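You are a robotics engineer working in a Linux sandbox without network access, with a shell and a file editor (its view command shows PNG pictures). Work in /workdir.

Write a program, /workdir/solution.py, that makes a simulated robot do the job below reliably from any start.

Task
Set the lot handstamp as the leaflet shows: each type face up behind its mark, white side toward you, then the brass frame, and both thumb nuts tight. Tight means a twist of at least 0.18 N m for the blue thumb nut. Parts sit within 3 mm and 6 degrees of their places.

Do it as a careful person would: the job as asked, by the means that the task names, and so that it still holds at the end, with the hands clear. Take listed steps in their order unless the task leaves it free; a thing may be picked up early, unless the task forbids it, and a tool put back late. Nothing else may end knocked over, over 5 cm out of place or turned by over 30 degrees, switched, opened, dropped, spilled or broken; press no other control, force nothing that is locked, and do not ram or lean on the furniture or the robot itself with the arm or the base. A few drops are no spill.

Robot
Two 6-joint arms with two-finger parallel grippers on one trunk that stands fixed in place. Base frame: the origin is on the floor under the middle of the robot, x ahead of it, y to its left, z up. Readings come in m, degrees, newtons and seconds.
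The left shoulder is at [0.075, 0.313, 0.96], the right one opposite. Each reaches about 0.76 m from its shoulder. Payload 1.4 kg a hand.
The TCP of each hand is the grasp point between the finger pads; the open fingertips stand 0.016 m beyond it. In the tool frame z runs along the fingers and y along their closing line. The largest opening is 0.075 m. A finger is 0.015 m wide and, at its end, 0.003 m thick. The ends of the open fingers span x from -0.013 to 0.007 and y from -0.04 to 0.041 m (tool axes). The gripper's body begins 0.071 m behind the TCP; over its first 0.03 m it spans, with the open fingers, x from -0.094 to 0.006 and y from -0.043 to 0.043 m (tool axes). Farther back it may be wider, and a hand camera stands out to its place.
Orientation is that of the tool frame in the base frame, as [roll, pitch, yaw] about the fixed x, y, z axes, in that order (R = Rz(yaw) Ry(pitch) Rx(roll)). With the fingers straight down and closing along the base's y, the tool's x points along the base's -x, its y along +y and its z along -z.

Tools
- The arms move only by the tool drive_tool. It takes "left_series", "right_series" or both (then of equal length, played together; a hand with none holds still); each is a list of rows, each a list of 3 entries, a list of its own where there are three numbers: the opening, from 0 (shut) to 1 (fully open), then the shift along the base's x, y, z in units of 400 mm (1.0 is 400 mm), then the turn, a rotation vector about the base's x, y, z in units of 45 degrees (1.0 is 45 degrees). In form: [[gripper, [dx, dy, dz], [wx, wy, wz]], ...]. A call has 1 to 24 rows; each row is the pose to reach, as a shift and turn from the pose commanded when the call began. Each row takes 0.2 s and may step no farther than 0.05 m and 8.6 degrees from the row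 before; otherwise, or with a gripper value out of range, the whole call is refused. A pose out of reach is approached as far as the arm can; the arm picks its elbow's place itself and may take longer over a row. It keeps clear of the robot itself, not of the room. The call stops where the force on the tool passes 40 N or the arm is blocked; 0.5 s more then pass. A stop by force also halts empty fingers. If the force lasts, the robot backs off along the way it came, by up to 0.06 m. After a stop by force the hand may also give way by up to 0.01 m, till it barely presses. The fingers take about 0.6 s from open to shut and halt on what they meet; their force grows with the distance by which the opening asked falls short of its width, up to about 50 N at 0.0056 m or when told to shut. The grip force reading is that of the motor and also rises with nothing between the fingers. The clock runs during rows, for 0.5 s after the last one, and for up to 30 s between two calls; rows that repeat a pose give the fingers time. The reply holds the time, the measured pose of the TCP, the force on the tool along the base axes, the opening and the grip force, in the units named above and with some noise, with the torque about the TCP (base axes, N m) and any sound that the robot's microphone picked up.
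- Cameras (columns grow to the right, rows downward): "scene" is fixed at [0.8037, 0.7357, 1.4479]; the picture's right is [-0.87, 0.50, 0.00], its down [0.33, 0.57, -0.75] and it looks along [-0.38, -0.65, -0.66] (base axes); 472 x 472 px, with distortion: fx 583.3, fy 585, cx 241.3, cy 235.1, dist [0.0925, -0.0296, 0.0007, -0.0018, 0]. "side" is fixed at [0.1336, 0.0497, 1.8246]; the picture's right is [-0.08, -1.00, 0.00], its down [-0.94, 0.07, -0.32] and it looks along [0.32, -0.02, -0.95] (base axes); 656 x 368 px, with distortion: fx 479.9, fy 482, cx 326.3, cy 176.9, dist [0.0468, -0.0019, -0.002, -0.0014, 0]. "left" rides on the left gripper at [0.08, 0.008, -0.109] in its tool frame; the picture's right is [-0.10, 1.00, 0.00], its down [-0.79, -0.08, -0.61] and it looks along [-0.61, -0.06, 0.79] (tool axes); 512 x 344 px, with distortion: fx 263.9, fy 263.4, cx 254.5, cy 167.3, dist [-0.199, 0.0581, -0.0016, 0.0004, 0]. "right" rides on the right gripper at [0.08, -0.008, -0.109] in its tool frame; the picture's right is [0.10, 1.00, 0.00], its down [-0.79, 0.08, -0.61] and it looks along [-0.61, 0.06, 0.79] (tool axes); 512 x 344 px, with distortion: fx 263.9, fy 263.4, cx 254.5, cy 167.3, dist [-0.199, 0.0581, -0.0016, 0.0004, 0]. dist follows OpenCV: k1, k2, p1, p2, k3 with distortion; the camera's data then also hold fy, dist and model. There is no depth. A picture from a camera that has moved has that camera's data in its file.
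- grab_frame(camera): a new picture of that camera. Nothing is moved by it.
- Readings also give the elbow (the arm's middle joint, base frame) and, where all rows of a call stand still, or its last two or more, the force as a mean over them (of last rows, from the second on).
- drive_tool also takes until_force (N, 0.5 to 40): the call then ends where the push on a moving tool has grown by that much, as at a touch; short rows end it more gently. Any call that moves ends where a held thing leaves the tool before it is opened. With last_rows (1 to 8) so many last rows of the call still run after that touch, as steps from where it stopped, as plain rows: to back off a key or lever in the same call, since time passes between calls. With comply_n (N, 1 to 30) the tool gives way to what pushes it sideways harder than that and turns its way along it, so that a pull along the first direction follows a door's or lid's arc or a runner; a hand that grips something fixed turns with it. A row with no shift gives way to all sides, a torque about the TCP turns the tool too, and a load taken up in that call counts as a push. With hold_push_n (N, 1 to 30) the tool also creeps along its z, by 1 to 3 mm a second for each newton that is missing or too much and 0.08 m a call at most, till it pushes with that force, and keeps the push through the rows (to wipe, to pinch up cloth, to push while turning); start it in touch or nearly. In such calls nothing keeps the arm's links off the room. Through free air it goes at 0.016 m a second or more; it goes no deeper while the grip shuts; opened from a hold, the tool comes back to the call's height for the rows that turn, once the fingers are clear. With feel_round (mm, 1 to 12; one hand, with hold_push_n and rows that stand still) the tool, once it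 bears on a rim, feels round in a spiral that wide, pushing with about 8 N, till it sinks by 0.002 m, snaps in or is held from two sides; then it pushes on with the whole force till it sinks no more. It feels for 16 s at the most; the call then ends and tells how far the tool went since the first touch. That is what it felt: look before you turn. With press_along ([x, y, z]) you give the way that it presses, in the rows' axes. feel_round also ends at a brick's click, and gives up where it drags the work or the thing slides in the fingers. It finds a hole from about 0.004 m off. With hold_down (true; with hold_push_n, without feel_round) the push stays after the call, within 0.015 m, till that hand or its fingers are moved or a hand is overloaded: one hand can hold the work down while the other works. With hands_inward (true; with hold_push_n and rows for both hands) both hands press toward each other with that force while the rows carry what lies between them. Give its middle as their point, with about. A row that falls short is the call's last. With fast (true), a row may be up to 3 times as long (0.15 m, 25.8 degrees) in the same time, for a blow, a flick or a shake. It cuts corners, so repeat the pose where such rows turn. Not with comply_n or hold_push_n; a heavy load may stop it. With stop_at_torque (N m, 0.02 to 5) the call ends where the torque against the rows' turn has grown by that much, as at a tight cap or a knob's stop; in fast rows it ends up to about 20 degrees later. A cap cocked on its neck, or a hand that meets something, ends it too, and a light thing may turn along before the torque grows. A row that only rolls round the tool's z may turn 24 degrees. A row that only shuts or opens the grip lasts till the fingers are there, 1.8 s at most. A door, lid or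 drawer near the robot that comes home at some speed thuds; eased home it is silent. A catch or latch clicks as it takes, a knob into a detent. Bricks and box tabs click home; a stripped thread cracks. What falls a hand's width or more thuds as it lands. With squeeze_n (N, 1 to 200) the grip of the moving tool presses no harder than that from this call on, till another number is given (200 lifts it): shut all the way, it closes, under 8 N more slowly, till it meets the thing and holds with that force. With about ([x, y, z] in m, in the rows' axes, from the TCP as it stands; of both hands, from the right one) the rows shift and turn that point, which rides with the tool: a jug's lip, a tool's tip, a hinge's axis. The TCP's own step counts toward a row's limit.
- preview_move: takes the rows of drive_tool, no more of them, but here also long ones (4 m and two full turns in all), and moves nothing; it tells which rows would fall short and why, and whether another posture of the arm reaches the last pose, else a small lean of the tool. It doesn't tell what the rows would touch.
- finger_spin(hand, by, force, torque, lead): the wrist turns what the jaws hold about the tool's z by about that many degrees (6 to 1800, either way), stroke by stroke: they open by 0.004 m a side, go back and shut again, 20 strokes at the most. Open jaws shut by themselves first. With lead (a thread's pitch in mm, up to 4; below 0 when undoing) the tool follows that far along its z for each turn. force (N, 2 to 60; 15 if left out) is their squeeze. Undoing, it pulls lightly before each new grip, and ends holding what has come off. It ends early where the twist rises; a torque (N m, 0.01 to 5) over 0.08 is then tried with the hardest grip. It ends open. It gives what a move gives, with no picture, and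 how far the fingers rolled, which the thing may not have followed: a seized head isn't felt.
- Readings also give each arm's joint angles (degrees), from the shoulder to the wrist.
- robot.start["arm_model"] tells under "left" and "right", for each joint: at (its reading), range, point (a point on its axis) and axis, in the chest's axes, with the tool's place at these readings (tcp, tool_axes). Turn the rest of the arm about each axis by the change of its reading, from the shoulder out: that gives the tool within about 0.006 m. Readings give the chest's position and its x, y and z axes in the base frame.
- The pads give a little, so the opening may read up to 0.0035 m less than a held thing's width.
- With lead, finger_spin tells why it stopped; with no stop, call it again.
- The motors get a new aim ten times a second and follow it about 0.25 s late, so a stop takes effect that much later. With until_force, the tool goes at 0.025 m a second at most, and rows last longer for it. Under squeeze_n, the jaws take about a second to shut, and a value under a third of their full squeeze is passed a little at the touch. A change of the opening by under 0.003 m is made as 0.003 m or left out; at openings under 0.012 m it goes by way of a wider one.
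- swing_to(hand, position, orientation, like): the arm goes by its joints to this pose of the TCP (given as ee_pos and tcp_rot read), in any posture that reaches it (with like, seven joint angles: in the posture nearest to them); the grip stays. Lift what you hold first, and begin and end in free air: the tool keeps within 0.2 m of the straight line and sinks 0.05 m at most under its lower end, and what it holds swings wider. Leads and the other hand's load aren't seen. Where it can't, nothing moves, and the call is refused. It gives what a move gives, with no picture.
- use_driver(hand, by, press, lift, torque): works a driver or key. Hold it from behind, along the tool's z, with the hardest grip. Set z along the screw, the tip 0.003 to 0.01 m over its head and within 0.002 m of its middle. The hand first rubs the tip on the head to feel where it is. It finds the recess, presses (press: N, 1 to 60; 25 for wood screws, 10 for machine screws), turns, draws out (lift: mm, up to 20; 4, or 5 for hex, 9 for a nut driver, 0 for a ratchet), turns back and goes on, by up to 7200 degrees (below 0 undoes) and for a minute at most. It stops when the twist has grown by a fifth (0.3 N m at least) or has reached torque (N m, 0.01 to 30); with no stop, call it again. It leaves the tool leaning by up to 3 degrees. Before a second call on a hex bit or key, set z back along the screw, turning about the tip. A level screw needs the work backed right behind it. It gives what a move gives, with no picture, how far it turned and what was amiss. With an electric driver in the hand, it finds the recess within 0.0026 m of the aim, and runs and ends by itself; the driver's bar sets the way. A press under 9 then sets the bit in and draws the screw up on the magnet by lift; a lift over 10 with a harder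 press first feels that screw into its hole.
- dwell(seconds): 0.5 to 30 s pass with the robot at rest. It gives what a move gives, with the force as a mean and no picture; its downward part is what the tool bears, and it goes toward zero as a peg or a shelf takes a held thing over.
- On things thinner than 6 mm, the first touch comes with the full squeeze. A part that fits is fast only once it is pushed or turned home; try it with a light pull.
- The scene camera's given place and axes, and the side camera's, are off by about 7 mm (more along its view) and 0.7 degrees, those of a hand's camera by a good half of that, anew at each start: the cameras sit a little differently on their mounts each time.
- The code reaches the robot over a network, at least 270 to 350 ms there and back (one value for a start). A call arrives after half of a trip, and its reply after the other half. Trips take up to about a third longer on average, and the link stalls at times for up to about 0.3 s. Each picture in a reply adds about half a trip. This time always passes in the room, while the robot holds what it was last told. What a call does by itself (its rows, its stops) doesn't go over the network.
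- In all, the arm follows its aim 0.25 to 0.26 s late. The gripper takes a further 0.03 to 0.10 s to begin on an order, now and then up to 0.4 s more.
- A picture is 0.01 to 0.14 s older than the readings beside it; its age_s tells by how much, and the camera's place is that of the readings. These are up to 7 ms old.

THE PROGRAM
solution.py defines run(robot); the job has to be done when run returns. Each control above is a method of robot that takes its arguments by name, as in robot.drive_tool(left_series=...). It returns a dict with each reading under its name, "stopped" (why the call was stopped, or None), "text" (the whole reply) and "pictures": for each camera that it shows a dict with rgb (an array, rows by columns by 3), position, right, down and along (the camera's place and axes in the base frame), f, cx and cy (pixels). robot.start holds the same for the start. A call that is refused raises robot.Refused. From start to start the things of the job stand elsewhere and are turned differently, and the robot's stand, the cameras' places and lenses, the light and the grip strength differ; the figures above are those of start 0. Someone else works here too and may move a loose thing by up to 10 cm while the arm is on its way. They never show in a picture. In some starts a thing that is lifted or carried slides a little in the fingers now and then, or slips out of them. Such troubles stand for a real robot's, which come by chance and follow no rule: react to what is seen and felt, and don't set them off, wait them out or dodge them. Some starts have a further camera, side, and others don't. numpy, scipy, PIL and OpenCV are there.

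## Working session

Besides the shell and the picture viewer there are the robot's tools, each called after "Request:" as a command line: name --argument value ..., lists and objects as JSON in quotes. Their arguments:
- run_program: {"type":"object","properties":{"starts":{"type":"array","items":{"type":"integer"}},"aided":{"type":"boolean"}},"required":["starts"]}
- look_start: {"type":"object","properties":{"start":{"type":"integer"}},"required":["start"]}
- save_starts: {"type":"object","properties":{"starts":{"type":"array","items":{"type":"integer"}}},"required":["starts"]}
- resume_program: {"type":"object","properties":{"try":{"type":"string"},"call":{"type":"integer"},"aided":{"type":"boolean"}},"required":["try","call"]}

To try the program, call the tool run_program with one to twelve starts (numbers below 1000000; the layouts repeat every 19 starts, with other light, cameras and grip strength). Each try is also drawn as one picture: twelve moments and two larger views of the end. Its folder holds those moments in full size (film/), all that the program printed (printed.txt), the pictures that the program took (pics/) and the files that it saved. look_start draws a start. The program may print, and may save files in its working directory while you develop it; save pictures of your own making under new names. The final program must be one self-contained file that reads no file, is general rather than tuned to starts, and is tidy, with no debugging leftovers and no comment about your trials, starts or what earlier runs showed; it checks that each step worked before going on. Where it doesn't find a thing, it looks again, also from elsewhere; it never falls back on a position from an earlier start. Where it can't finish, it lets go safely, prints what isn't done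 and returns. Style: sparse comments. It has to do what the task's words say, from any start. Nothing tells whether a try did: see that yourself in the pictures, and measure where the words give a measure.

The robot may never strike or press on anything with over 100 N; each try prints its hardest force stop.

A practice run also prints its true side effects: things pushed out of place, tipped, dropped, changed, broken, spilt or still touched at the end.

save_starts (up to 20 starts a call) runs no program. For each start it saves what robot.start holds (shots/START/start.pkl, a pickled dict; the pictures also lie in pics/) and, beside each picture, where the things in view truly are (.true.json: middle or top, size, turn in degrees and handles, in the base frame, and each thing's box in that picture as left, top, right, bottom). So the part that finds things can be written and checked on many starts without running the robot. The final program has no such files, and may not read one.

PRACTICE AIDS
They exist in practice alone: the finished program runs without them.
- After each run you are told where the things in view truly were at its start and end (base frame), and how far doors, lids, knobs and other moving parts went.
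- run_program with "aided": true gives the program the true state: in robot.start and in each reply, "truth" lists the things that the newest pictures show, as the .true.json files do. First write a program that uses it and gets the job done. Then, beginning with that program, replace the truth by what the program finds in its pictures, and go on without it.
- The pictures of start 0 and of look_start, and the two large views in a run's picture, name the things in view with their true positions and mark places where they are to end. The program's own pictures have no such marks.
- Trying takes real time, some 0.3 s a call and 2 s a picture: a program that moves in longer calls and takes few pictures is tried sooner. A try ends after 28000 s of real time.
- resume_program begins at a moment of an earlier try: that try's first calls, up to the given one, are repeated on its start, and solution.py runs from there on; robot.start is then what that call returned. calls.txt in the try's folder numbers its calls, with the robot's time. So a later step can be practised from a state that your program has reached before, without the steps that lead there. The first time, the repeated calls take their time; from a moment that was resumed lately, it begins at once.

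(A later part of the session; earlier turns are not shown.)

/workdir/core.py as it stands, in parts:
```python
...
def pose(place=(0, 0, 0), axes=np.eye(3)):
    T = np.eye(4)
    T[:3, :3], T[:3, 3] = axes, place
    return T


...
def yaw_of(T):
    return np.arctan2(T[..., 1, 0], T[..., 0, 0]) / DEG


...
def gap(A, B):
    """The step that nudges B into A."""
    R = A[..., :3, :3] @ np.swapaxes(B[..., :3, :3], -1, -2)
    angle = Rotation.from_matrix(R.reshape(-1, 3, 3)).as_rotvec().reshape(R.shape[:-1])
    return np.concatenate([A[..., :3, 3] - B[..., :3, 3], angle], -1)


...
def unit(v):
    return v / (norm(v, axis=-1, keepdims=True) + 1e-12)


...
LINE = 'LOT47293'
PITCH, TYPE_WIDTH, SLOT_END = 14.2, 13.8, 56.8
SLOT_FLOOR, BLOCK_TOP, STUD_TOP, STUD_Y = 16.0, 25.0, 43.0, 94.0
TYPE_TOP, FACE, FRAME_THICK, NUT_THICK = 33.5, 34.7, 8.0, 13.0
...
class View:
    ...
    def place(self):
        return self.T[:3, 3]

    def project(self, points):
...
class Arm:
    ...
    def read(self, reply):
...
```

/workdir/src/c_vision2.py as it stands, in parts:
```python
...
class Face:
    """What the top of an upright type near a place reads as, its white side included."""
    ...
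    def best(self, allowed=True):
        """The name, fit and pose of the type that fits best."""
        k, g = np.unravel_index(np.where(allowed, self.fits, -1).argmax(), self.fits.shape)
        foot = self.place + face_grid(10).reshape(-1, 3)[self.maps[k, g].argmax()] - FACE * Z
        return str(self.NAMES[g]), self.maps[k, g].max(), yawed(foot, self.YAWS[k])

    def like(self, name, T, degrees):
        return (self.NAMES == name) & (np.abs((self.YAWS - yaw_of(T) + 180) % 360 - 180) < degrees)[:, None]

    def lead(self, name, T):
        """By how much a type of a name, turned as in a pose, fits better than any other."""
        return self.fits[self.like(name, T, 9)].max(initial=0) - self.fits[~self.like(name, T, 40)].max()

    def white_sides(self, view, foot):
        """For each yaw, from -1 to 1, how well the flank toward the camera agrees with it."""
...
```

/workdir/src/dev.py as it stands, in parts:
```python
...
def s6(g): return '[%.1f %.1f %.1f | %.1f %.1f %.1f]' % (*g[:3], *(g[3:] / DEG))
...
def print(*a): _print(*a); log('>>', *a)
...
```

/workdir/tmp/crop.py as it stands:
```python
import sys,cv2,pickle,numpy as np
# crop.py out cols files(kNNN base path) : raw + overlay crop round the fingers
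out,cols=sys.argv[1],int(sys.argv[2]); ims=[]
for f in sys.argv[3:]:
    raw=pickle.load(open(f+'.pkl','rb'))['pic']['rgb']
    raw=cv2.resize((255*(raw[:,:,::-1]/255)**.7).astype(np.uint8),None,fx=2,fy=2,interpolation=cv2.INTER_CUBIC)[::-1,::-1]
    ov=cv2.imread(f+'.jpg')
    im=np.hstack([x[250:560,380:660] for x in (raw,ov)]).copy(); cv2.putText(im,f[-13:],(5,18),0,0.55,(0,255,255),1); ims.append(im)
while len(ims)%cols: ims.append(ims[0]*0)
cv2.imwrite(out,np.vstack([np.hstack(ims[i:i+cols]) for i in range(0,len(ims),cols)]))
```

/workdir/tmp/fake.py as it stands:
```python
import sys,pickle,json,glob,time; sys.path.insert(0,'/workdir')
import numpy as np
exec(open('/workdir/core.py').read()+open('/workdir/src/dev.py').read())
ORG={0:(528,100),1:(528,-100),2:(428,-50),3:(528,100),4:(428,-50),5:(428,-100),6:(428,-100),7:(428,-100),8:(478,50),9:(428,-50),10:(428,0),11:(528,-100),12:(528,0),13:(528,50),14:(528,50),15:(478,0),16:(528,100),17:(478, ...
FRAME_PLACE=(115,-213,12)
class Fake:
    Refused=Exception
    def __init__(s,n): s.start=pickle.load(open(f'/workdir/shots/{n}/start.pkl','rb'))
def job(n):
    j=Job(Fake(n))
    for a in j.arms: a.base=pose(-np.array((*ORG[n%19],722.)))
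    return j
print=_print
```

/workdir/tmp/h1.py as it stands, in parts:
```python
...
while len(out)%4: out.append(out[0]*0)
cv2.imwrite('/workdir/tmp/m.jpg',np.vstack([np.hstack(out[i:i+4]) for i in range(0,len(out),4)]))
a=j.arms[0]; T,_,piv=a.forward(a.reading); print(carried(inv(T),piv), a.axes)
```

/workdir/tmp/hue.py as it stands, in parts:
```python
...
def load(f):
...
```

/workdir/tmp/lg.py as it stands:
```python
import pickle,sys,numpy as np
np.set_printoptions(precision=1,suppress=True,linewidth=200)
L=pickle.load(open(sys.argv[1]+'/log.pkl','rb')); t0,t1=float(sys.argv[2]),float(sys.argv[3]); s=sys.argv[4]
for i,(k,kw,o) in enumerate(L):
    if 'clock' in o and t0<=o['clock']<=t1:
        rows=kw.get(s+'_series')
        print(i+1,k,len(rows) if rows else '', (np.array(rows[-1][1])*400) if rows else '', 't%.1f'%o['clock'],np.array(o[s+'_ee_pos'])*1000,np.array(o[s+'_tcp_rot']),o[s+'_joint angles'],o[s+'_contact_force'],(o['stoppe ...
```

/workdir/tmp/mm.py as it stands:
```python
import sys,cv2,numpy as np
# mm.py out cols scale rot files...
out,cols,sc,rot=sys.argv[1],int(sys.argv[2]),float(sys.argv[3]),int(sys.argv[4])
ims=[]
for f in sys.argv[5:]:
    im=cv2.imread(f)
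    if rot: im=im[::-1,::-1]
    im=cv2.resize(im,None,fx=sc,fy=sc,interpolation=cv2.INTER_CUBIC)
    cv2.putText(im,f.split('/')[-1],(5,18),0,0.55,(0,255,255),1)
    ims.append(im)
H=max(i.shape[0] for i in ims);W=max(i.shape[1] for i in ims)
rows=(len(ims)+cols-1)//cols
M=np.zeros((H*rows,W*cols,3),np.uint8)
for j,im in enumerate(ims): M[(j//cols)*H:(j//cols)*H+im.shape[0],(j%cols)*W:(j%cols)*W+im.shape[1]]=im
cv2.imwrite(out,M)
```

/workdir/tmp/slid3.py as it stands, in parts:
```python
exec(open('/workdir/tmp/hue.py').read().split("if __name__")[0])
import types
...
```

```bash
cd /workdir && grep -n "Trouble\|checkpoint" runs/049_start168/trace.txt | tail -12; grep -n "offset\|view_from\|Trouble" runs/049_start168/trace.txt | tail -75 | grep -v "> -*[0-9]" | cut -c1-150
```

```text
192:checkpoint c310 call 310
205:checkpoint c312 call 312
232:checkpoint c361 call 361
249:>> Trouble: the line does not read right
265:checkpoint c372 call 372
353:checkpoint c533 call 533
447:checkpoint c685 call 685
464:>> Trouble: the line does not read right
482:>> Trouble: the line does not read right
502:>> Trouble: the line does not read right
505:checkpoint c706 call 706
508:checkpoint c707 call 707
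233:  view_from [ 0.   0.2 46.8] 50
236:  offset type O[0.3 -34.4 16.0 | -0.1 0.2 -0.1] -> None
243:  view_from [  0.3 -34.4  46.8] 50
245:  offset type O[0.3 -34.3 16.0 | -0.0 0.2 -0.1] -> None
246:  view_from [  0.4 -34.3  46.7] 50
248:  offset type O[0.4 -34.2 16.0 | -0.1 0.4 -0.1] -> None
249:>> Trouble: the line does not read right
251:  view_from [ 0.5  0.5 46.6] 50
254:  offset type O[0.3 -34.2 16.0 | -0.1 0.4 -0.1] -> None
261:  view_from [  0.5 -34.2  46.7] 50
448:  view_from [ 0.2  0.7 46.6] 50
451:  offset type O[-0.5 -33.9 15.9 | 0.0 0.9 -0.2] -> None
458:  view_from [ -0.2 -34.   46.6] 50
460:  offset type O[-0.6 -34.0 15.9 | 0.0 1.0 -0.2] -> None
461:  view_from [ -0.2 -34.   46.6] 50
463:  offset type O[-0.5 -34.0 15.9 | 0.1 1.0 -0.2] -> None
464:>> Trouble: the line does not read right
466:  view_from [ 0.3  0.6 46.6] 50
469:  offset type O[-0.6 -34.0 16.0 | 0.1 1.1 -0.2] -> None
476:  view_from [ -0.3 -34.1  46.7] 50
478:  offset type O[-0.7 -34.1 16.0 | 0.1 1.2 -0.2] -> None
479:  view_from [ -0.3 -34.1  46.7] 50
481:  offset type O[-0.7 -34.1 16.0 | 0.1 1.2 -0.2] -> None
482:>> Trouble: the line does not read right
484:  view_from [ 0.3  0.5 46.6] 50
486:  offset type L[0.2 -48.2 15.9 | -0.1 0.2 0.0] -> None
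487:  offset type O[-0.7 -34.1 16.0 | 0.1 1.2 -0.3] -> None
494:  view_from [ -0.  -41.1  46.6] 50
496:  offset type L[0.2 -48.2 15.8 | -0.1 0.2 0.0] -> None
497:  offset type O[-0.7 -34.1 16.0 | 0.1 1.3 -0.3] -> None
498:  view_from [ -0.  -41.2  46.6] 50
501:  offset type O[-0.7 -34.1 16.0 | 0.2 1.3 -0.3] -> None
502:>> Trouble: the line does not read right
```

```bash
cd /workdir && grep -B4 "would not go" runs/049_start16[34]/trace.txt | grep "k[0-9]" | cut -c1-230; sed -n '/^class Face/,/^def /p' src/c_vision2.py; cat tmp/hue.py | head -20; sed -n 448,464p runs/049_start168/trace.txt | cut -c1-150
```

```text
runs/049_start163/trace.txt-    k067 r t413 0.88 [0.7 0.5 0.3 | -0.1 -0.2 0.0] block:90/109 9:95/50 2:75/60 3:96/43 7:81/31 held [-2.4 3.4 32.6 | -2.0 4.3 0.2]  TRUE[ 1.  -0.  -2.3] y1 t4/5
runs/049_start163/trace.txt-    k068 r t428 0.87 [-0.1 -1.3 0.4 | -0.1 0.1 -0.1] block:91/106 9:100/33 2:95/35 3:94/51 7:49/18 held [0.3 10.0 18.7 | 2.6 -0.1 -0.5]  TRUE[ 0.8 -0.2 -2.5] y1 t1/3
runs/049_start163/trace.txt-    k085 r t529 0.65 [-1.6 3.5 0.3 | -0.6 -0.2 0.5] block:88/107 9:100/37 2:65/58 3:88/42 7:51/40 held [-4.5 7.4 31.4 | -0.2 4.0 0.2]  TRUE[ 0.2 -1.5 -6.1] y1 t7/4
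runs/049_start163/trace.txt-    k086 r t543 0.66 [0.8 -2.8 0.0 | 0.6 0.3 -0.4] block:49/105 9:100/40 2:95/46 3:87/42 7:66/18 held [-0.1 9.4 20.8 | 0.9 1.2 -0.5]  TRUE[ 0.7  0.9 -4.6] y1 t3/2
runs/049_start163/trace.txt-    k125 r t764 0.83 [-1.0 0.8 -1.7 | -0.1 0.1 0.1] block:84/162 9:100/31 2:94/50 7:100/17 4:67/40 T:91/26 held [-3.3 -22.9 29.3 | -0.4 3.7 -0.2]  TRUE[ 1.2  0.8 -2. ] y0 t5/4
runs/049_start163/trace.txt-    k126 r t779 0.82 [0.7 -1.7 0.7 | 0.1 -0.0 -0.4] block:76/139 9:100/31 2:95/46 7:90/17 4:71/32 T:71/21 held [0.0 -17.2 18.5 | 2.8 0.1 -0.5]  TRUE[ 1.   0.  -2.3] y1 t1/3
runs/049_start164/trace.txt-    k051 r t314 0.83 [-1.5 1.5 -1.0 | 0.0 0.2 0.3] block:87/506 9:93/47 3:32/15 held [-4.9 31.3 29.2 | -0.1 4.1 -0.2]  TRUE[-0.4 -2.3  1.1] y0 t4/4
runs/049_start164/trace.txt-    k052 r t335 0.75 [0.9 -1.0 1.1 | 0.1 -0.1 -0.2] block:81/633 9:54/31 3:41/9 held [-0.0 40.4 16.4 | 0.7 1.2 -0.2]  TRUE[ 0.6 -4.2 -0.1] y0 t1/1
runs/049_start164/trace.txt-    k092 r t637 0.82 [-1.1 1.6 0.7 | -0.1 -0.0 0.2] block:87/536 2:96/40 9:76/24 3:100/1 held [-3.7 18.2 30.8 | -0.4 4.1 0.2]  TRUE[ 0.5 -2.3  1.5] y-0 t4/4
runs/049_start164/trace.txt-    k093 r t656 0.70 [1.2 -1.7 0.4 | 0.1 -0.0 -0.2] block:68/543 2:81/24 9:61/18 3:0/1 held [-0.3 26.7 16.7 | 0.9 1.1 0.1]  TRUE[ 1.  -3.5 -0.4] y-0 t1/1
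class Face:
    """What the top of an upright type near a place reads as, its white side included."""

    YAWS = np.arange(0, 360, 4)
    NAMES = np.array(['type ' + glyph for glyph in GLYPHS])

    def __init__(self, view, place):
        self.place = place
        red = view.sample(view.project(place + face_grid(32)), view.smooth[..., 0] - view.smooth[..., 1])
        light = cv2.GaussianBlur(cv2.dilate(red, cv2.getStructuringElement(cv2.MORPH_ELLIPSE, (13, 13))), (0, 0), 3)
        red = 100 * red / np.maximum(light, 0.4 * max(light[20:-20, 20:-20].max(), 5))
        shifts = np.lib.stride_tricks.sliding_window_view(red, (45, 45)).reshape(-1, 45 * 45).T
        blur = sum(np.exp(-0.5 * norm(view.project(place + face_grid(7) + z * Z) - view.project(place), axis=-1) ** 2)
                   for z in (-0.6, 0, 0.6))
        faces, windows = face_patterns()
        counts = windows.sum(1, keepdims=True)
        faces = cv2.filter2D(faces.reshape(-1, 45), -1, blur).reshape(len(faces), len(GLYPHS), -1)
        faces = unit(windows[:, None] * (faces - faces @ (windows / counts)[..., None]))
        sizes = np.sqrt(np.maximum(windows @ shifts ** 2 - (windows @ shifts) ** 2 / counts, 1))
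        self.maps = np.tensordot(faces, shifts, 1) / sizes[:, None]
        self.fits = self.maps.max(2)
        self.fits += 0.05 * self.white_sides(view, self.best()[2][:3, 3])[:, None]
        self.name, self.fit, self.T = self.best()

    def best(self, allowed=True):
        """The name, fit and pose of the type that fits best."""
        k, g = np.unravel_index(np.where(allowed, self.fits, -1).argmax(), self.fits.shape)
        foot = self.place + face_grid(10).reshape(-1, 3)[self.maps[k, g].argmax()] - FACE * Z
        return str(self.NAMES[g]), self.maps[k, g].max(), yawed(foot, self.YAWS[k])

    def like(self, name, T, degrees):
        return (self.NAMES == name) & (np.abs((self.YAWS - yaw_of(T) + 180) % 360 - 180) < degrees)[:, None]

    def lead(self, name, T):
        """By how much a type of a name, turned as in a pose, fits better than any other."""
        return self.fits[self.like(name, T, 9)].max(initial=0) - self.fits[~self.like(name, T, 40)].max()

    def white_sides(self, view, foot):
        """For each yaw, from -1 to 1, how well the flank toward the camera agrees with it."""
        turns = np.array([yawed(foot, yaw) for yaw in self.YAWS])
        flank = carried(turns, np.array(list(itertools.product([-8], range(-4, 5, 2), range(10, 31, 2))), float))
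        shade = np.log(view.sample(view.project(flank)).mean(-1).clip(0) + 10).reshape(len(turns), 5, -1)
        contrast = np.percentile(shade[..., 5:], 70, (1, 2)) - np.percentile(shade[..., :3], 30, (1, 2))
        facing = -turns[:, :3, 0] @ unit(view.place - foot - 25 * Z)
        white = np.clip((contrast - 0.6) / 0.3, -1, 1) * np.clip(5 * facing - 1, 0, 1) * view.shows(flank).all(1)
        return white - np.roll(white, len(white) // 2)
exec(open('/workdir/tmp/fake.py').read())
def load(f):
    d=pickle.load(open(f,'rb')); v=View(d['pic'],d['T']); v.hide_hand(d['T']@inv(d['mount']),d['opening'])
    B=[]
    for (name,T,doubt,held,seated),T2 in zip(d['bodies'],d['after']):
        b={'board':make_board,'block':make_block,'leaflet':make_leaflet}.get(name)
        b=b() if b else make_nut(T2) if name==NUT else make_frame(T2) if name==FRAME else make_type(name[-1],T2)
        b.T=T2; b.doubt=doubt; b.seated=seated; b.holder=held or None; B.append(b)
    if d.get('marks') is not None: B[1].print_edges=d['marks']
    return d,v,B
if __name__=='__main__':
  for run in sorted(glob.glob('runs/03[57]_start*'))+sorted(glob.glob('runs/036_start*')):
    for side in ('left','right'):
        A=[];S=[]
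        for f in sorted(glob.glob(run+'/k*.pkl'))[4::3]:
            d,v,B=load(f)
            if d['side']!=side or d['tint'] is None: continue
            B=[b for b in B if b.name!=UNREAD]
            p=paints(v,d['tint'])[BLACK]
            sc=Boxes([x for b in B for x in b.looks.placed(b.T)])
  view_from [ 0.2  0.7 46.6] 50
    k160 l t1584 0.75 [3.4 4.2 1.7 | -0.1 -0.3 0.3] block:57/132 frame:50/137  
  offset type L[0.4 -48.0 15.9 | 0.0 0.0 0.0] -> 1.7
  offset type O[-0.5 -33.9 15.9 | 0.0 0.9 -0.2] -> None
  offset type T[0.4 -20.0 15.9 | 0.0 0.0 0.0] -> 1.2
  offset type 4[0.4 -6.3 15.9 | 0.0 0.0 0.0] -> 0.7
  offset type 7[0.4 7.6 15.9 | 0.0 0.0 0.0] -> 0.4
  offset type 2[0.4 21.5 15.9 | 0.0 0.0 0.0] -> 0.2
  offset type 9[0.4 35.1 15.9 | 0.0 0.0 0.0] -> -0.5
  offset type 3[0.4 48.9 15.9 | 0.0 0.0 0.0] -> -0.9
  view_from [ -0.2 -34.   46.6] 50
    k161 l t1589 0.78 [0.3 0.1 -0.0 | 0.1 -0.1 0.1] block:45/136  
  offset type O[-0.6 -34.0 15.9 | 0.0 1.0 -0.2] -> None
  view_from [ -0.2 -34.   46.6] 50
    k162 l t1592 0.72 [-0.7 -1.8 -0.5 | 0.1 -0.1 -0.2] block:62/131 frame:63/136  
  offset type O[-0.5 -34.0 15.9 | 0.1 1.0 -0.2] -> None
>> Trouble: the line does not read right
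```

```bash
cd /workdir && cat > tmp/q3.py <<'E'
exec(open('/workdir/tmp/hue.py').read().split("if __name__")[0])
np.set_printoptions(precision=2)
ims=[]
for f in sys.argv[1:]:
    d,v,B=load(f+'.pkl'); row=[]
    for b in B:
        if b.name not in('type O','type L'): continue
        mark=B[1].T@pose((0,(LINE.index(b.name[-1])-3.5)*PITCH,SLOT_FLOOR)); face=Face(v,b.T[:3,3]+FACE*Z)
        _,fit,T=face.best(face.like(b.name,mark,20))
        print(f[-13:],b.name,'fit %.2f lead %.3f'%(fit,face.lead(b.name,mark)),s6(gap(inv(mark)@T,pose())),face.name,'%.0f'%yaw_of(face.T),'sightz %.2f'%unit(v.place-face.place)[2], face.white_sides(v,T[:3,3])[[0,45]])
        if b.name=='type O': c=v.project(face.place[None])[0].astype(int); im=v.rgb[max(c[1]-40,0):c[1]+40,c[0]-50:c[0]+50]; ims.append(cv2.resize((255*(im[::-1,::-1,::-1]/255)**.7).astype(np.uint8),(400,320),interpolation=cv2.INTER_CUBIC))
cv2.imwrite('tmp/m.jpg',np.hstack(ims))
E
python tmp/q3.py runs/049_start168/k160 runs/049_start168/k162 runs/048_start127/k193 runs/048_start127/k195; sed -n '/^def face_grid/,/^class Face/p' src/c_vision2.py
```

```text
start168/k160 type L fit 0.94 lead -0.023 [-0.0 1.7 -0.2 | -0.0 -0.1 -4.0] type 7 156 sightz 0.61 [-1.  1.]
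start168/k160 type O fit 0.94 lead -0.054 [-0.1 1.1 0.0 | -0.0 -0.1 -8.0] type O 180 sightz 0.62 [-0.63  0.63]
start168/k162 type L fit 0.95 lead 0.004 [-0.1 1.5 0.0 | -0.0 -0.0 0.0] type L 0 sightz 0.61 [-1.  1.]
start168/k162 type O fit 0.96 lead -0.100 [-0.1 1.4 0.1 | -0.0 -0.0 -4.0] type O 176 sightz 0.62 [-1.  1.]
start127/k193 type L fit 0.93 lead 0.019 [-0.0 0.3 0.0 | 0.0 -0.1 -4.0] type L -4 sightz 0.63 [-0.82  0.82]
start127/k193 type O fit 0.94 lead -0.100 [0.1 0.0 0.1 | 0.0 -0.1 -4.0] type O 176 sightz 0.65 [-1.  1.]
start127/k195 type L fit 0.93 lead 0.006 [-0.4 0.7 0.0 | 0.0 -0.1 -4.0] type L -4 sightz 0.62 [-0.6  0.6]
start127/k195 type O fit 0.95 lead -0.042 [-0.3 0.0 0.1 | 0.0 -0.1 -4.0] type O 180 sightz 0.64 [-0.42  0.42]
def face_grid(half):
    return 0.4 * np.moveaxis(np.mgrid[-half:half + 1, -half:half + 1, :1][..., 0], 0, -1)


@functools.cache
def face_patterns():
    """Pictures of all faces at all yaws, and for each yaw the window that the type's top fills."""
    faces = np.zeros((len(Face.YAWS), len(GLYPHS), 45, 45), np.float32)
    for (k, yaw), (g, strokes) in itertools.product(enumerate(Face.YAWS), enumerate(GLYPHS.values())):
        canvas = np.zeros((225, 225), np.uint8)
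        lines = [np.round(s @ turn(Z * yaw * DEG)[:2, :2] * 200 + 1792).astype(np.int32) for s in strokes]
        cv2.polylines(canvas, lines, False, 255, 25, shift=4)
        faces[k, g] = cv2.resize(canvas, (45, 45), interpolation=cv2.INTER_AREA)
    windows = [(np.abs(face_grid(22) @ turn(Z * yaw * DEG)) < (7.7, 6.5, 1)).all(-1).ravel() for yaw in Face.YAWS]
    return faces, np.float32(windows)


class Face:
```

View /workdir/tmp/m.jpg

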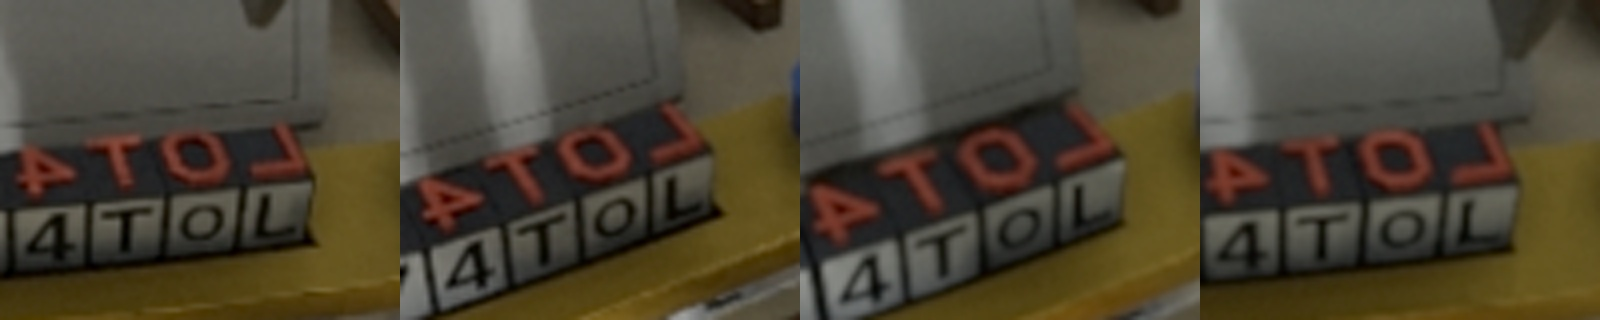

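```bash
cd /workdir && grep -n "k0[5-8][0-9] \|work\|pick\|Trouble\|put " runs/049_start163/trace.txt | sed -n '/k05[4-9]/,/k087/p' | cut -c1-235 | sed 's/block:[0-9/]* //' | head -64; python tmp/crop.py tmp/m.jpg 2 runs/049_start163/k067 runs/049_start163/k085 runs/049_start163/k059 runs/049_start163/k079
```

```text
100:    k054 l t320 0.80 [0.5 0.4 -0.9 | 0.1 -0.1 -0.0] 7:79/105  
101:  pick right type 7[-52.0 119.2 -0.1 | 0.1 0.0 -120.3] y-90 t20 c1.8
102:    k055 r t334 0.78 [1.6 -0.8 2.3 | 0.3 0.2 0.1] 7:76/50  
103:    k056 r t336 0.74 [-0.2 -0.4 0.4 | -0.0 0.0 0.0] L:30/50 7:88/53  
105:    k057 r t341 0.74 [-1.0 0.5 -0.0 | -0.1 -0.0 0.2] L:50/82 7:86/40  
106:    k058 r t343 0.79 [-0.1 -0.4 -1.5 | -0.0 0.1 -0.1] 7:82/42 held [-52.7 118.3 41.6 | -1.2 1.8 -120.3]  TRUE[ 0.2 -0.   0.7] y0 t0/2
107:    k059 r t353 0.81 [-1.4 4.0 -0.1 | -0.5 0.2 0.1] 9:100/43 2:78/52 7:65/40 held [-3.1 6.4 59.8 | -1.7 3.8 0.3]  TRUE[-0.   0.1 -2.5] y1 t4/4
108:    k060 r t356 0.78 [-0.3 0.4 -1.5 | -0.2 0.2 -0.1] 9:81/46 2:73/67 3:93/50 7:72/36 held [-2.8 4.0 29.1 | -0.5 4.2 -0.3]  TRUE[-0.5 -0.1 -1.8] y0 t5/4
109:     work [-0.1 9.1 18.6 | 0.1 4.7 -0.1] F[0.3, -0.1, 1.8] M[-0.03, 0.03, 0.0] o15.3 f20
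110:     work [0.2 11.4 17.7 | 0.4 0.2 -0.4] F[1.6, -1.0, 2.5] M[-0.05, 0.04, 0.03] o15.3 f20
111:    k061 r t367 0.82 [0.2 -2.7 0.5 | -0.2 0.1 -0.3] 9:92/37 2:96/39 3:93/48 7:64/18 held [0.1 9.7 18.6 | 2.1 0.8 -0.8]  TRUE[ 0.7 -0.  -2.4] y1 t1/2
112:    k062 r t370 0.90 [0.3 1.2 0.3 | 0.0 -0.1 0.1] 9:91/52 2:78/66 3:100/48 7:75/33 held [-2.4 4.0 31.9 | -1.8 4.6 0.4]  TRUE[ 1.   0.5 -2.6] y1 t4/5
113:     work [-1.9 10.4 26.3 | 1.2 5.6 -0.1] F[1.5, -1.8, 5.8] M[-0.09, 0.14, 0.07] o15.3 f20
114:    k063 r t381 0.90 [-0.4 -0.4 -1.0 | -0.1 0.1 0.0] 9:100/39 2:63/53 3:96/44 7:73/33 held [-3.1 2.9 29.2 | -0.6 3.5 -0.5]  TRUE[ 0.  -0.  -1.9] y1 t4/4
115:     work [0.7 8.6 18.6 | 0.3 4.5 0.0] F[-0.7, -0.8, 2.8] M[-0.04, -0.01, -0.02] o15.3 f20
116:     work [-0.1 10.7 17.2 | 0.6 0.5 -0.1] F[-2.1, -1.8, 3.3] M[-0.05, 0.0, 0.0] o15.3 f20
117:    k064 r t394 0.92 [0.4 -1.9 1.0 | 0.1 0.0 -0.2] 9:100/34 2:93/50 3:93/49 7:56/18 held [0.2 9.7 18.6 | 2.3 0.8 -0.5]  TRUE[ 0.6  0.  -2.3] y0 t1/2
118:    k065 r t397 0.89 [-0.7 1.9 -0.1 | 0.0 -0.0 0.2] 9:95/51 2:70/60 3:96/49 7:68/33 held [-1.4 5.0 32.2 | -1.7 3.6 0.3]  TRUE[ 0.2  0.4 -1.9] y1 t4/4
119:     work [0.9 8.7 19.4 | 0.7 4.8 -0.0] F[2.1, -1.0, 2.5] M[-0.06, 0.02, -0.07] o15.3 f20
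120:     work [0.1 10.9 17.5 | 0.9 0.3 -0.1] F[-1.1, -1.7, 5.6] M[-0.02, -0.01, 0.01] o15.3 f20
121:    k066 r t410 0.87 [0.2 -2.0 0.6 | 0.1 0.0 -0.2] 9:100/31 2:95/49 3:94/50 7:66/18 held [0.2 10.2 18.6 | 3.3 0.5 -0.4]  TRUE[ 0.6 -0.2 -2.3] y0 t1/3
122:    k067 r t413 0.88 [0.7 0.5 0.3 | -0.1 -0.2 0.0] 9:95/50 2:75/60 3:96/43 7:81/31 held [-2.4 3.4 32.6 | -2.0 4.3 0.2]  TRUE[ 1.  -0.  -2.3] y1 t4/5
123:     work [0.5 9.2 19.6 | 1.0 4.9 0.1] F[0.4, -1.1, 3.5] M[-0.08, 0.06, 0.0] o15.3 f20
124:     work [-0.1 10.5 17.9 | 1.0 0.3 -0.1] F[-0.2, -2.3, 4.4] M[-0.11, 0.05, 0.04] o15.3 f20
125:    k068 r t428 0.87 [-0.1 -1.3 0.4 | -0.1 0.1 -0.1] 9:100/33 2:95/35 3:94/51 7:49/18 held [0.3 10.0 18.7 | 2.6 -0.1 -0.5]  TRUE[ 0.8 -0.2 -2.5] y1 t1/3
126:>> Trouble: the type 7 would not go into the slot
130:    k069 r t432 0.88 [0.3 0.7 -1.3 | -0.1 -0.0 0.0] 9:100/33 2:76/44 3:95/37 7:78/35 held [-0.4 7.5 53.6 | -0.4 0.1 -0.7]  TRUE[ 0.4  1.4 -2.3] y1 t1/0
131:  put right [-56.0 0.0 0.0 | 0.0 0.0 0.0]
132:    k070 r t436 0.79 [0.3 0.6 0.3 | 0.1 -0.2 0.1] 9:79/63 2:68/115 7:93/43 held [-56.6 -0.2 34.1 | 0.4 -0.2 0.2]  TRUE[ 0.7  0.4 -0.8] y1 t1/0
133:    k071 r t442 0.83 [0.4 -0.6 -0.5 | -0.0 -0.2 0.1] 2:71/53 7:80/55  
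136:    k072 r t447 0.86 [-0.2 -0.0 -0.7 | -0.1 0.0 -0.0]  
140:  pick right type 7[-55.6 -0.3 -0.0 | -0.4 0.1 -2.5] y-90 t25 c2.3
141:    k073 r t453 0.83 [-1.2 2.0 -1.1 | 0.0 -0.2 0.4] 7:79/52  
142:    k074 r t455 0.86 [0.4 0.4 0.2 | -0.0 -0.2 0.0] 9:83/70 2:76/83 7:82/60  
144:    k075 r t462 0.83 [0.4 -1.2 -0.7 | -0.0 -0.0 -0.2] 9:82/100 2:77/116 3:81/93 7:74/39  
145:    k076 r t464 0.86 [-0.0 -0.1 0.3 | 0.0 -0.1 -0.0] 7:100/40 held [-56.8 -0.6 44.4 | -0.3 -0.4 -0.9]  TRUE[ 0.9  0.5 -0.1] y1 t1/0
146:    k077 r t468 0.68 [-1.2 0.8 2.2 | -0.1 0.2 -0.1] 9:100/35 2:65/49 7:75/40 held [-1.4 3.6 61.4 | -0.7 4.0 -0.3]  TRUE[ 1.1  1.2 -2.1] y1 t5/4
147:    k078 r t471 0.85 [-0.2 -1.7 -0.8 | -0.1 0.2 -0.2] 9:100/36 2:32/93 3:93/51 7:55/34 held [-3.2 3.1 30.3 | -1.4 4.2 -0.5]  TRUE[ 0.9  0.5 -5. ] y1 t5/4
148:     work [0.1 9.5 21.2 | 0.6 4.6 0.1] F[-2.0, -2.2, 3.6] M[-0.05, 0.0, -0.07] o15.1 f17
149:     work [-0.1 11.5 20.8 | 0.9 0.2 -0.2] F[0.7, -3.4, 4.6] M[-0.06, 0.0, -0.02] o15.1 f17
150:    k079 r t482 0.91 [0.5 -2.1 -0.1 | 0.1 0.2 -0.3] 9:100/37 2:95/50 3:87/46 7:56/19 held [-0.2 9.6 20.8 | 1.7 0.8 -0.4]  TRUE[ 1.  -0.1 -4.5] y0 t1/2
151:    k080 r t485 0.74 [0.3 0.8 0.7 | 0.1 -0.1 0.0] 9:100/36 2:22/121 3:100/49 7:64/33 held [-3.3 4.5 32.0 | -1.6 3.9 -0.1]  TRUE[ 0.1  1.  -5.7] y0 t5/4
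152:     work [0.6 10.2 21.9 | 0.7 4.5 -0.0] F[1.0, -1.6, 3.5] M[-0.07, 0.06, 0.05] o15.1 f18
153:     work [0.2 10.9 21.3 | 0.9 0.5 -0.2] F[2.2, -2.2, 3.5] M[-0.03, 0.05, 0.05] o15.1 f18
154:    k081 r t498 0.92 [0.1 -1.7 -0.2 | -0.1 0.1 -0.2] 9:100/41 2:100/49 3:88/47 7:60/18 held [-0.2 9.8 21.3 | 2.6 1.1 -0.5]  TRUE[ 0.9 -0.  -5. ] y0 t1/3
155:    k082 r t500 0.69 [0.5 0.5 0.4 | 0.2 -0.1 -0.0] 9:100/36 2:23/102 3:87/52 7:50/38 held [-1.6 3.8 31.9 | -2.4 4.1 0.1]  TRUE[ 0.4  0.4 -4.6] y-0 t4/5
156:     work [-0.2 10.2 28.6 | 2.0 5.5 -0.1] F[0.3, -2.4, 6.3] M[-0.09, 0.22, 0.04] o15.2 f18
157:    k083 r t511 0.87 [-0.3 0.7 -1.2 | 0.2 0.1 0.0] 9:100/34 2:62/48 3:97/51 7:54/27 held [-0.5 7.1 28.6 | 3.5 3.7 -0.3]  TRUE[ 1.3 -1.  -5.3] y0 t5/5
158:     work [1.0 10.8 22.1 | 0.9 4.6 0.2] F[0.5, -1.2, 3.1] M[-0.01, 0.01, 0.01] o15.2 f17
159:     work [-0.2 12.8 20.7 | 1.4 0.2 -0.1] F[-0.1, -2.8, 3.0] M[0.0, 0.03, 0.04] o15.1 f17
160:    k084 r t525 0.67 [0.1 -2.7 0.1 | 0.7 0.3 -0.3] 9:100/37 2:100/47 3:89/44 7:68/19 held [0.0 9.7 20.6 | 1.2 0.3 -0.6]  TRUE[ 0.9  0.6 -4.4] y1 t3/1
161:    k085 r t529 0.65 [-1.6 3.5 0.3 | -0.6 -0.2 0.5] 9:100/37 2:65/58 3:88/42 7:51/40 held [-4.5 7.4 31.4 | -0.2 4.0 0.2]  TRUE[ 0.2 -1.5 -6.1] y1 t7/4
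162:     work [0.4 11.3 22.2 | 1.7 4.7 0.0] F[-0.3, -0.3, 3.1] M[0.0, 0.04, -0.02] o15.1 f18
163:     work [-0.5 13.0 21.1 | 1.6 0.8 -0.1] F[-0.2, -2.6, 5.5] M[-0.01, 0.04, -0.02] o15.1 f18
164:    k086 r t543 0.66 [0.8 -2.8 0.0 | 0.6 0.3 -0.4] 9:100/40 2:95/46 3:87/42 7:66/18 held [-0.1 9.4 20.8 | 0.9 1.2 -0.5]  TRUE[ 0.7  0.9 -4.6] y1 t3/2
165:>> Trouble: the type 7 would not go into the slot
169:    k087 r t548 0.85 [-0.3 1.2 -0.1 | -0.4 -0.2 0.3] 9:100/29 2:100/33 7:56/30 held [-0.4 8.8 58.8 | -1.1 1.1 -0.4]  TRUE[ 1.   0.8 -5.5] y0 t4/2
```

View /workdir/tmp/m.jpg

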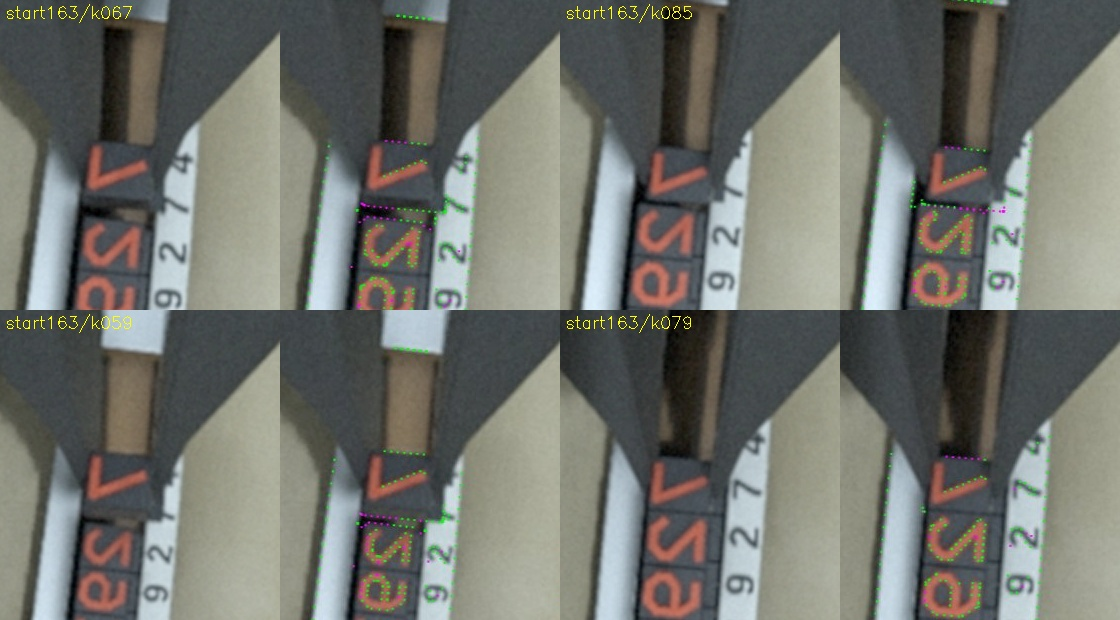

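```bash
cd /workdir && grep -B5 -A3 "Trouble" runs/049_start166/trace.txt | cut -c1-200 | sed -n '1,200p' | grep -v "clear_hand\|send" | head -60; echo; grep -B6 -A6 "holds the" runs/049_start165/trace.txt | cut -c1-200
```

```text
    k042 l t264 0.80 [-0.7 -1.2 0.0 | 0.1 -0.1 -0.1] block:80/286 L:63/9 O:100/30 T:81/74  
    k043 l t269 0.80 [-0.1 -0.5 -0.1 | 0.0 -0.1 -0.1] block:77/268 O:100/22 T:93/38  
    k044 l t272 0.84 [-0.3 0.2 -0.8 | 0.0 0.1 0.1] block:82/297 L:85/31 O:76/79 T:79/44 held [-56.4 -40.8 40.8 | 0.0 -0.0 59.3]  TRUE[-0.6 -0.2  0.4] y1 t0/0
   STOP stopped in row 3 (left hand): the held thing left the tool; the commanded pose is now the measured one
>> Trouble: stopped in row 3 (left hand): the held thing left the tool; the commanded pose is now the measured one
  check_line
--
    k074 l t438 0.68 [-0.8 -3.2 -0.5 | 0.1 0.2 -0.5] E:69/47 2:77/37  
    k075 l t440 0.77 [-0.3 -1.2 0.7 | 0.1 -0.0 -0.1] E:68/60 2:80/41  
    k076 l t447 0.87 [-0.2 0.5 0.2 | 0.0 0.1 0.1] E:100/31 2:80/37 9:100/4 3:82/54  
   STOP stopped in row 4 (left hand): the held thing left the tool; the commanded pose is now the measured one
>> Trouble: stopped in row 4 (left hand): the held thing left the tool; the commanded pose is now the measured one
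--
  put right [-125.0 -160.0 -12.0 | 0.0 0.0 10.0]
    k121 r t708 0.77 [-0.9 -1.6 -1.3 | -0.9 0.1 0.1] block:88/43 F:89/82 frame:38/255 held [-120.3 -162.8 28.6 | -2.4 19.9 10.3]  TRUE[-2.1 -0.5  1.7] y-0 t20/20
    k122 r t717 0.66 [-0.2 0.2 0.5 | -0.3 0.1 -0.1] block:88/41 frame:57/129  
  pick left brass frame[-124.9 -163.7 -12.4 | 0.7 0.0 10.5] y-90 t30 c1.9
    k123 l t730 0.81 [2.8 0.8 -1.1 | 0.2 -0.2 0.0] block:96/45 frame:74/181  
>> Trouble: no room for the fingers at the brass frame
  pick left brass frame[-124.8 -163.2 -12.7 | 0.2 -0.1 10.2] y-90 t20 c0.8
    k124 l t735 0.77 [0.1 -0.2 -0.4 | -0.0 0.2 0.2] block:100/26 frame:70/143  
>> Trouble: no room for the fingers at the brass frame
  pick right brass frame[-124.9 -162.7 -13.0 | -0.1 -0.2 10.4] y90 t0 c0.0
    k125 r t751 0.66 [-0.6 -3.4 1.2 | -0.2 -0.0 -0.1] block:81/159 frame:14/152  
   stock -brass frame[-124.9 -162.7 -13.0 | -0.1 -0.2 10.4]
>> Trouble: the brass frame is not where it was
  view_from [-124.9 -162.7   15. ] 90
--
    k127 r t759 0.81 [0.1 -0.0 0.1 | 0.0 0.0 -0.0] block:73/122  
   stock +brass frame[-150.1 -109.5 -12.2 | 0.0 0.0 10.9]!
  pick left brass frame[-150.1 -109.5 -12.2 | 0.0 0.0 10.9] y-90 t30 c1.9
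    k128 l t771 0.70 [-0.5 0.0 0.1 | 0.1 0.0 -0.0] block:96/67 frame:60/181  
    k129 l t774 0.74 [-0.3 -0.1 0.1 | 0.0 0.1 -0.0] block:97/59 frame:62/190  
>> Trouble: no room for the fingers at the brass frame
  pick left brass frame[-149.7 -109.5 -12.7 | -0.1 0.0 10.7] y-90 t20 c0.8
    k130 l t780 0.80 [0.3 -0.1 -0.1 | -0.1 0.0 0.1] block:97/74 frame:72/145  
    k131 l t782 0.74 [0.4 0.2 -0.5 | 0.0 0.0 -0.0] block:89/59 frame:67/166  
>> Trouble: no room for the fingers at the brass frame
  pick left brass frame[-149.4 -110.3 -13.2 | -0.2 0.0 10.7] y-90 t10 c0.2

    k161 l t1101 0.82 [0.4 -0.5 -1.1 | 0.1 0.1 0.1] block:90/43 2:83/40 9:68/48 3:67/59 nut:100/31 held [-0.5 92.5 41.5 | 0.1 0.1 -0.1]  TRUE[ 0.4  1.6 -0. ] y-22 t0/0
     tremble  [-0.7 92.7 40.5 | 0.1 0.2 0.1] F[-1.5, -0.4, -5.1] M[-0.03, 0.05, -0.04] o24.4 f24
     tremble push [-0.5 93.3 40.0 | 0.1 0.3 0.1] F[-1.0, -0.5, -4.9] M[-0.09, -0.12, 0.0] o24.4 f24
    k162 l t1110 0.76 [0.1 -0.8 0.9 | 0.0 -0.0 0.0] block:88/42 2:87/40 9:71/47 3:60/58 nut:100/28 held [-0.4 92.6 41.0 | 0.5 0.3 0.0]  TRUE[ 0.4  1.5 -1.5] y-22 t0/1
  strokes_for [ 0.  93.5 32.8] -> (left 10 60 -110)
    k163 l t1116 0.69 [-0.3 1.6 0.6 | -0.1 0.2 0.3] block:38/44 nut:96/59  
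>> Trouble: something holds the left hand back
  clear_hand
     send 4 [0.3 90.1 107.8 | 5.0 -9.1 60.0] F[-0.8, -0.3, -0.5] M[0.03, -0.01, 0.0] o40.4 f0
  strokes_for [ 0.  93.5 32.8] -> (left 10 60 -110)
    k164 l t1123 0.69 [-0.0 0.7 -0.0 | 0.2 0.1 0.0] block:19/55 3:74/70 nut:95/61  
    k165 l t1125 0.67 [-0.3 0.2 0.0 | 0.0 0.1 0.0] block:62/67 2:73/124 9:78/99 3:74/75 nut:93/75  
     send 1 [-3.3 89.0 56.1 | 5.4 -9.0 59.7] F[-1.0, 0.2, 2.4] M[0.02, 0.07, -0.04] o26.0 f21
```

```bash
cd /workdir && python tmp/lg.py runs/049_start165 1108 1126 left; python tmp/mm.py tmp/m.jpg 2 0.8 0 runs/049_start165/k163.jpg runs/049_start165/k165.jpg
```

```text
510 drive_tool 24 [-3.8  2.1 -7.6] t1109.6 [530.1 144.4 779.4] [177.8   1.1 -87. ] [13.6, 60.1, 0.0, 60.0, 62.3, 90.4, 106.6] [-1.0, -0.5, -4.9] 
512 drive_tool 2 [0. 0. 0.] t1111.8 [530.  144.5 779.2] [177.8   1.2 -87. ] [13.6, 60.1, 0.0, 60.1, 62.2, 90.5, 106.6] [0.1, -0.1, -0.7] 
513 drive_tool 3 [ 5.8 -0.8 44.8] t1113.3 [531.6 144.5 819.5] [178.1   1.1 -87. ] [13.5, 57.5, 0.0, 55.8, 68.9, 90.5, 106.5] [0.2, -0.4, -0.3] 
514 drive_tool 7 [ -3.5  -3.9 -12.3] t1115.9 [532.  143.8 822. ] [-180.     8.6 -116.8] [16.2, 59.5, 0.0, 50.4, 68.5, 98.4, 79.3] [-2.3, 1.3, 0.7] 
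516 drive_tool 4 [ -5.1  -1.3 -35. ] t1118.2 [530.8 141.2 790.8] [ 179.7    8.8 -117.4] [16.6, 61.5, 0.0, 53.7, 63.5, 98.7, 79.1] [0.6, 0.0, 0.1] 
517 swing_to   t1119.3 [530.9 141.7 790.9] [ 179.7    8.7 -117.4] [16.5, 61.5, 0.0, 53.7, 63.5, 98.6, 79.1] [0.5, -1.0, 1.0] 
518 drive_tool 4 [ 2.8  0.4 48.9] t1121.0 [531.  142.8 828.8] [ 179.2    8.6 -117.3] [16.4, 60.3, 0.0, 47.3, 71.6, 98.6, 79.1] [-0.8, -0.3, -0.5] 
519 drive_tool 4 [ -6.7  -0.8 -32.3] t1123.0 [527.5 142.5 809.2] [ 179.1    8.7 -117.5] [16.6, 60.0, 0.0, 52.3, 66.9, 98.7, 79.1] [2.2, -0.7, 0.2] 
521 drive_tool 3 [ -3.3  -1.3 -36.4] t1125.2 [527.4 141.  780.2] [ 179.1    8.6 -117.6] [16.7, 62.1, 0.0, 55.1, 62.1, 98.6, 79.2] [0.2, -0.1, 0.5] 
```

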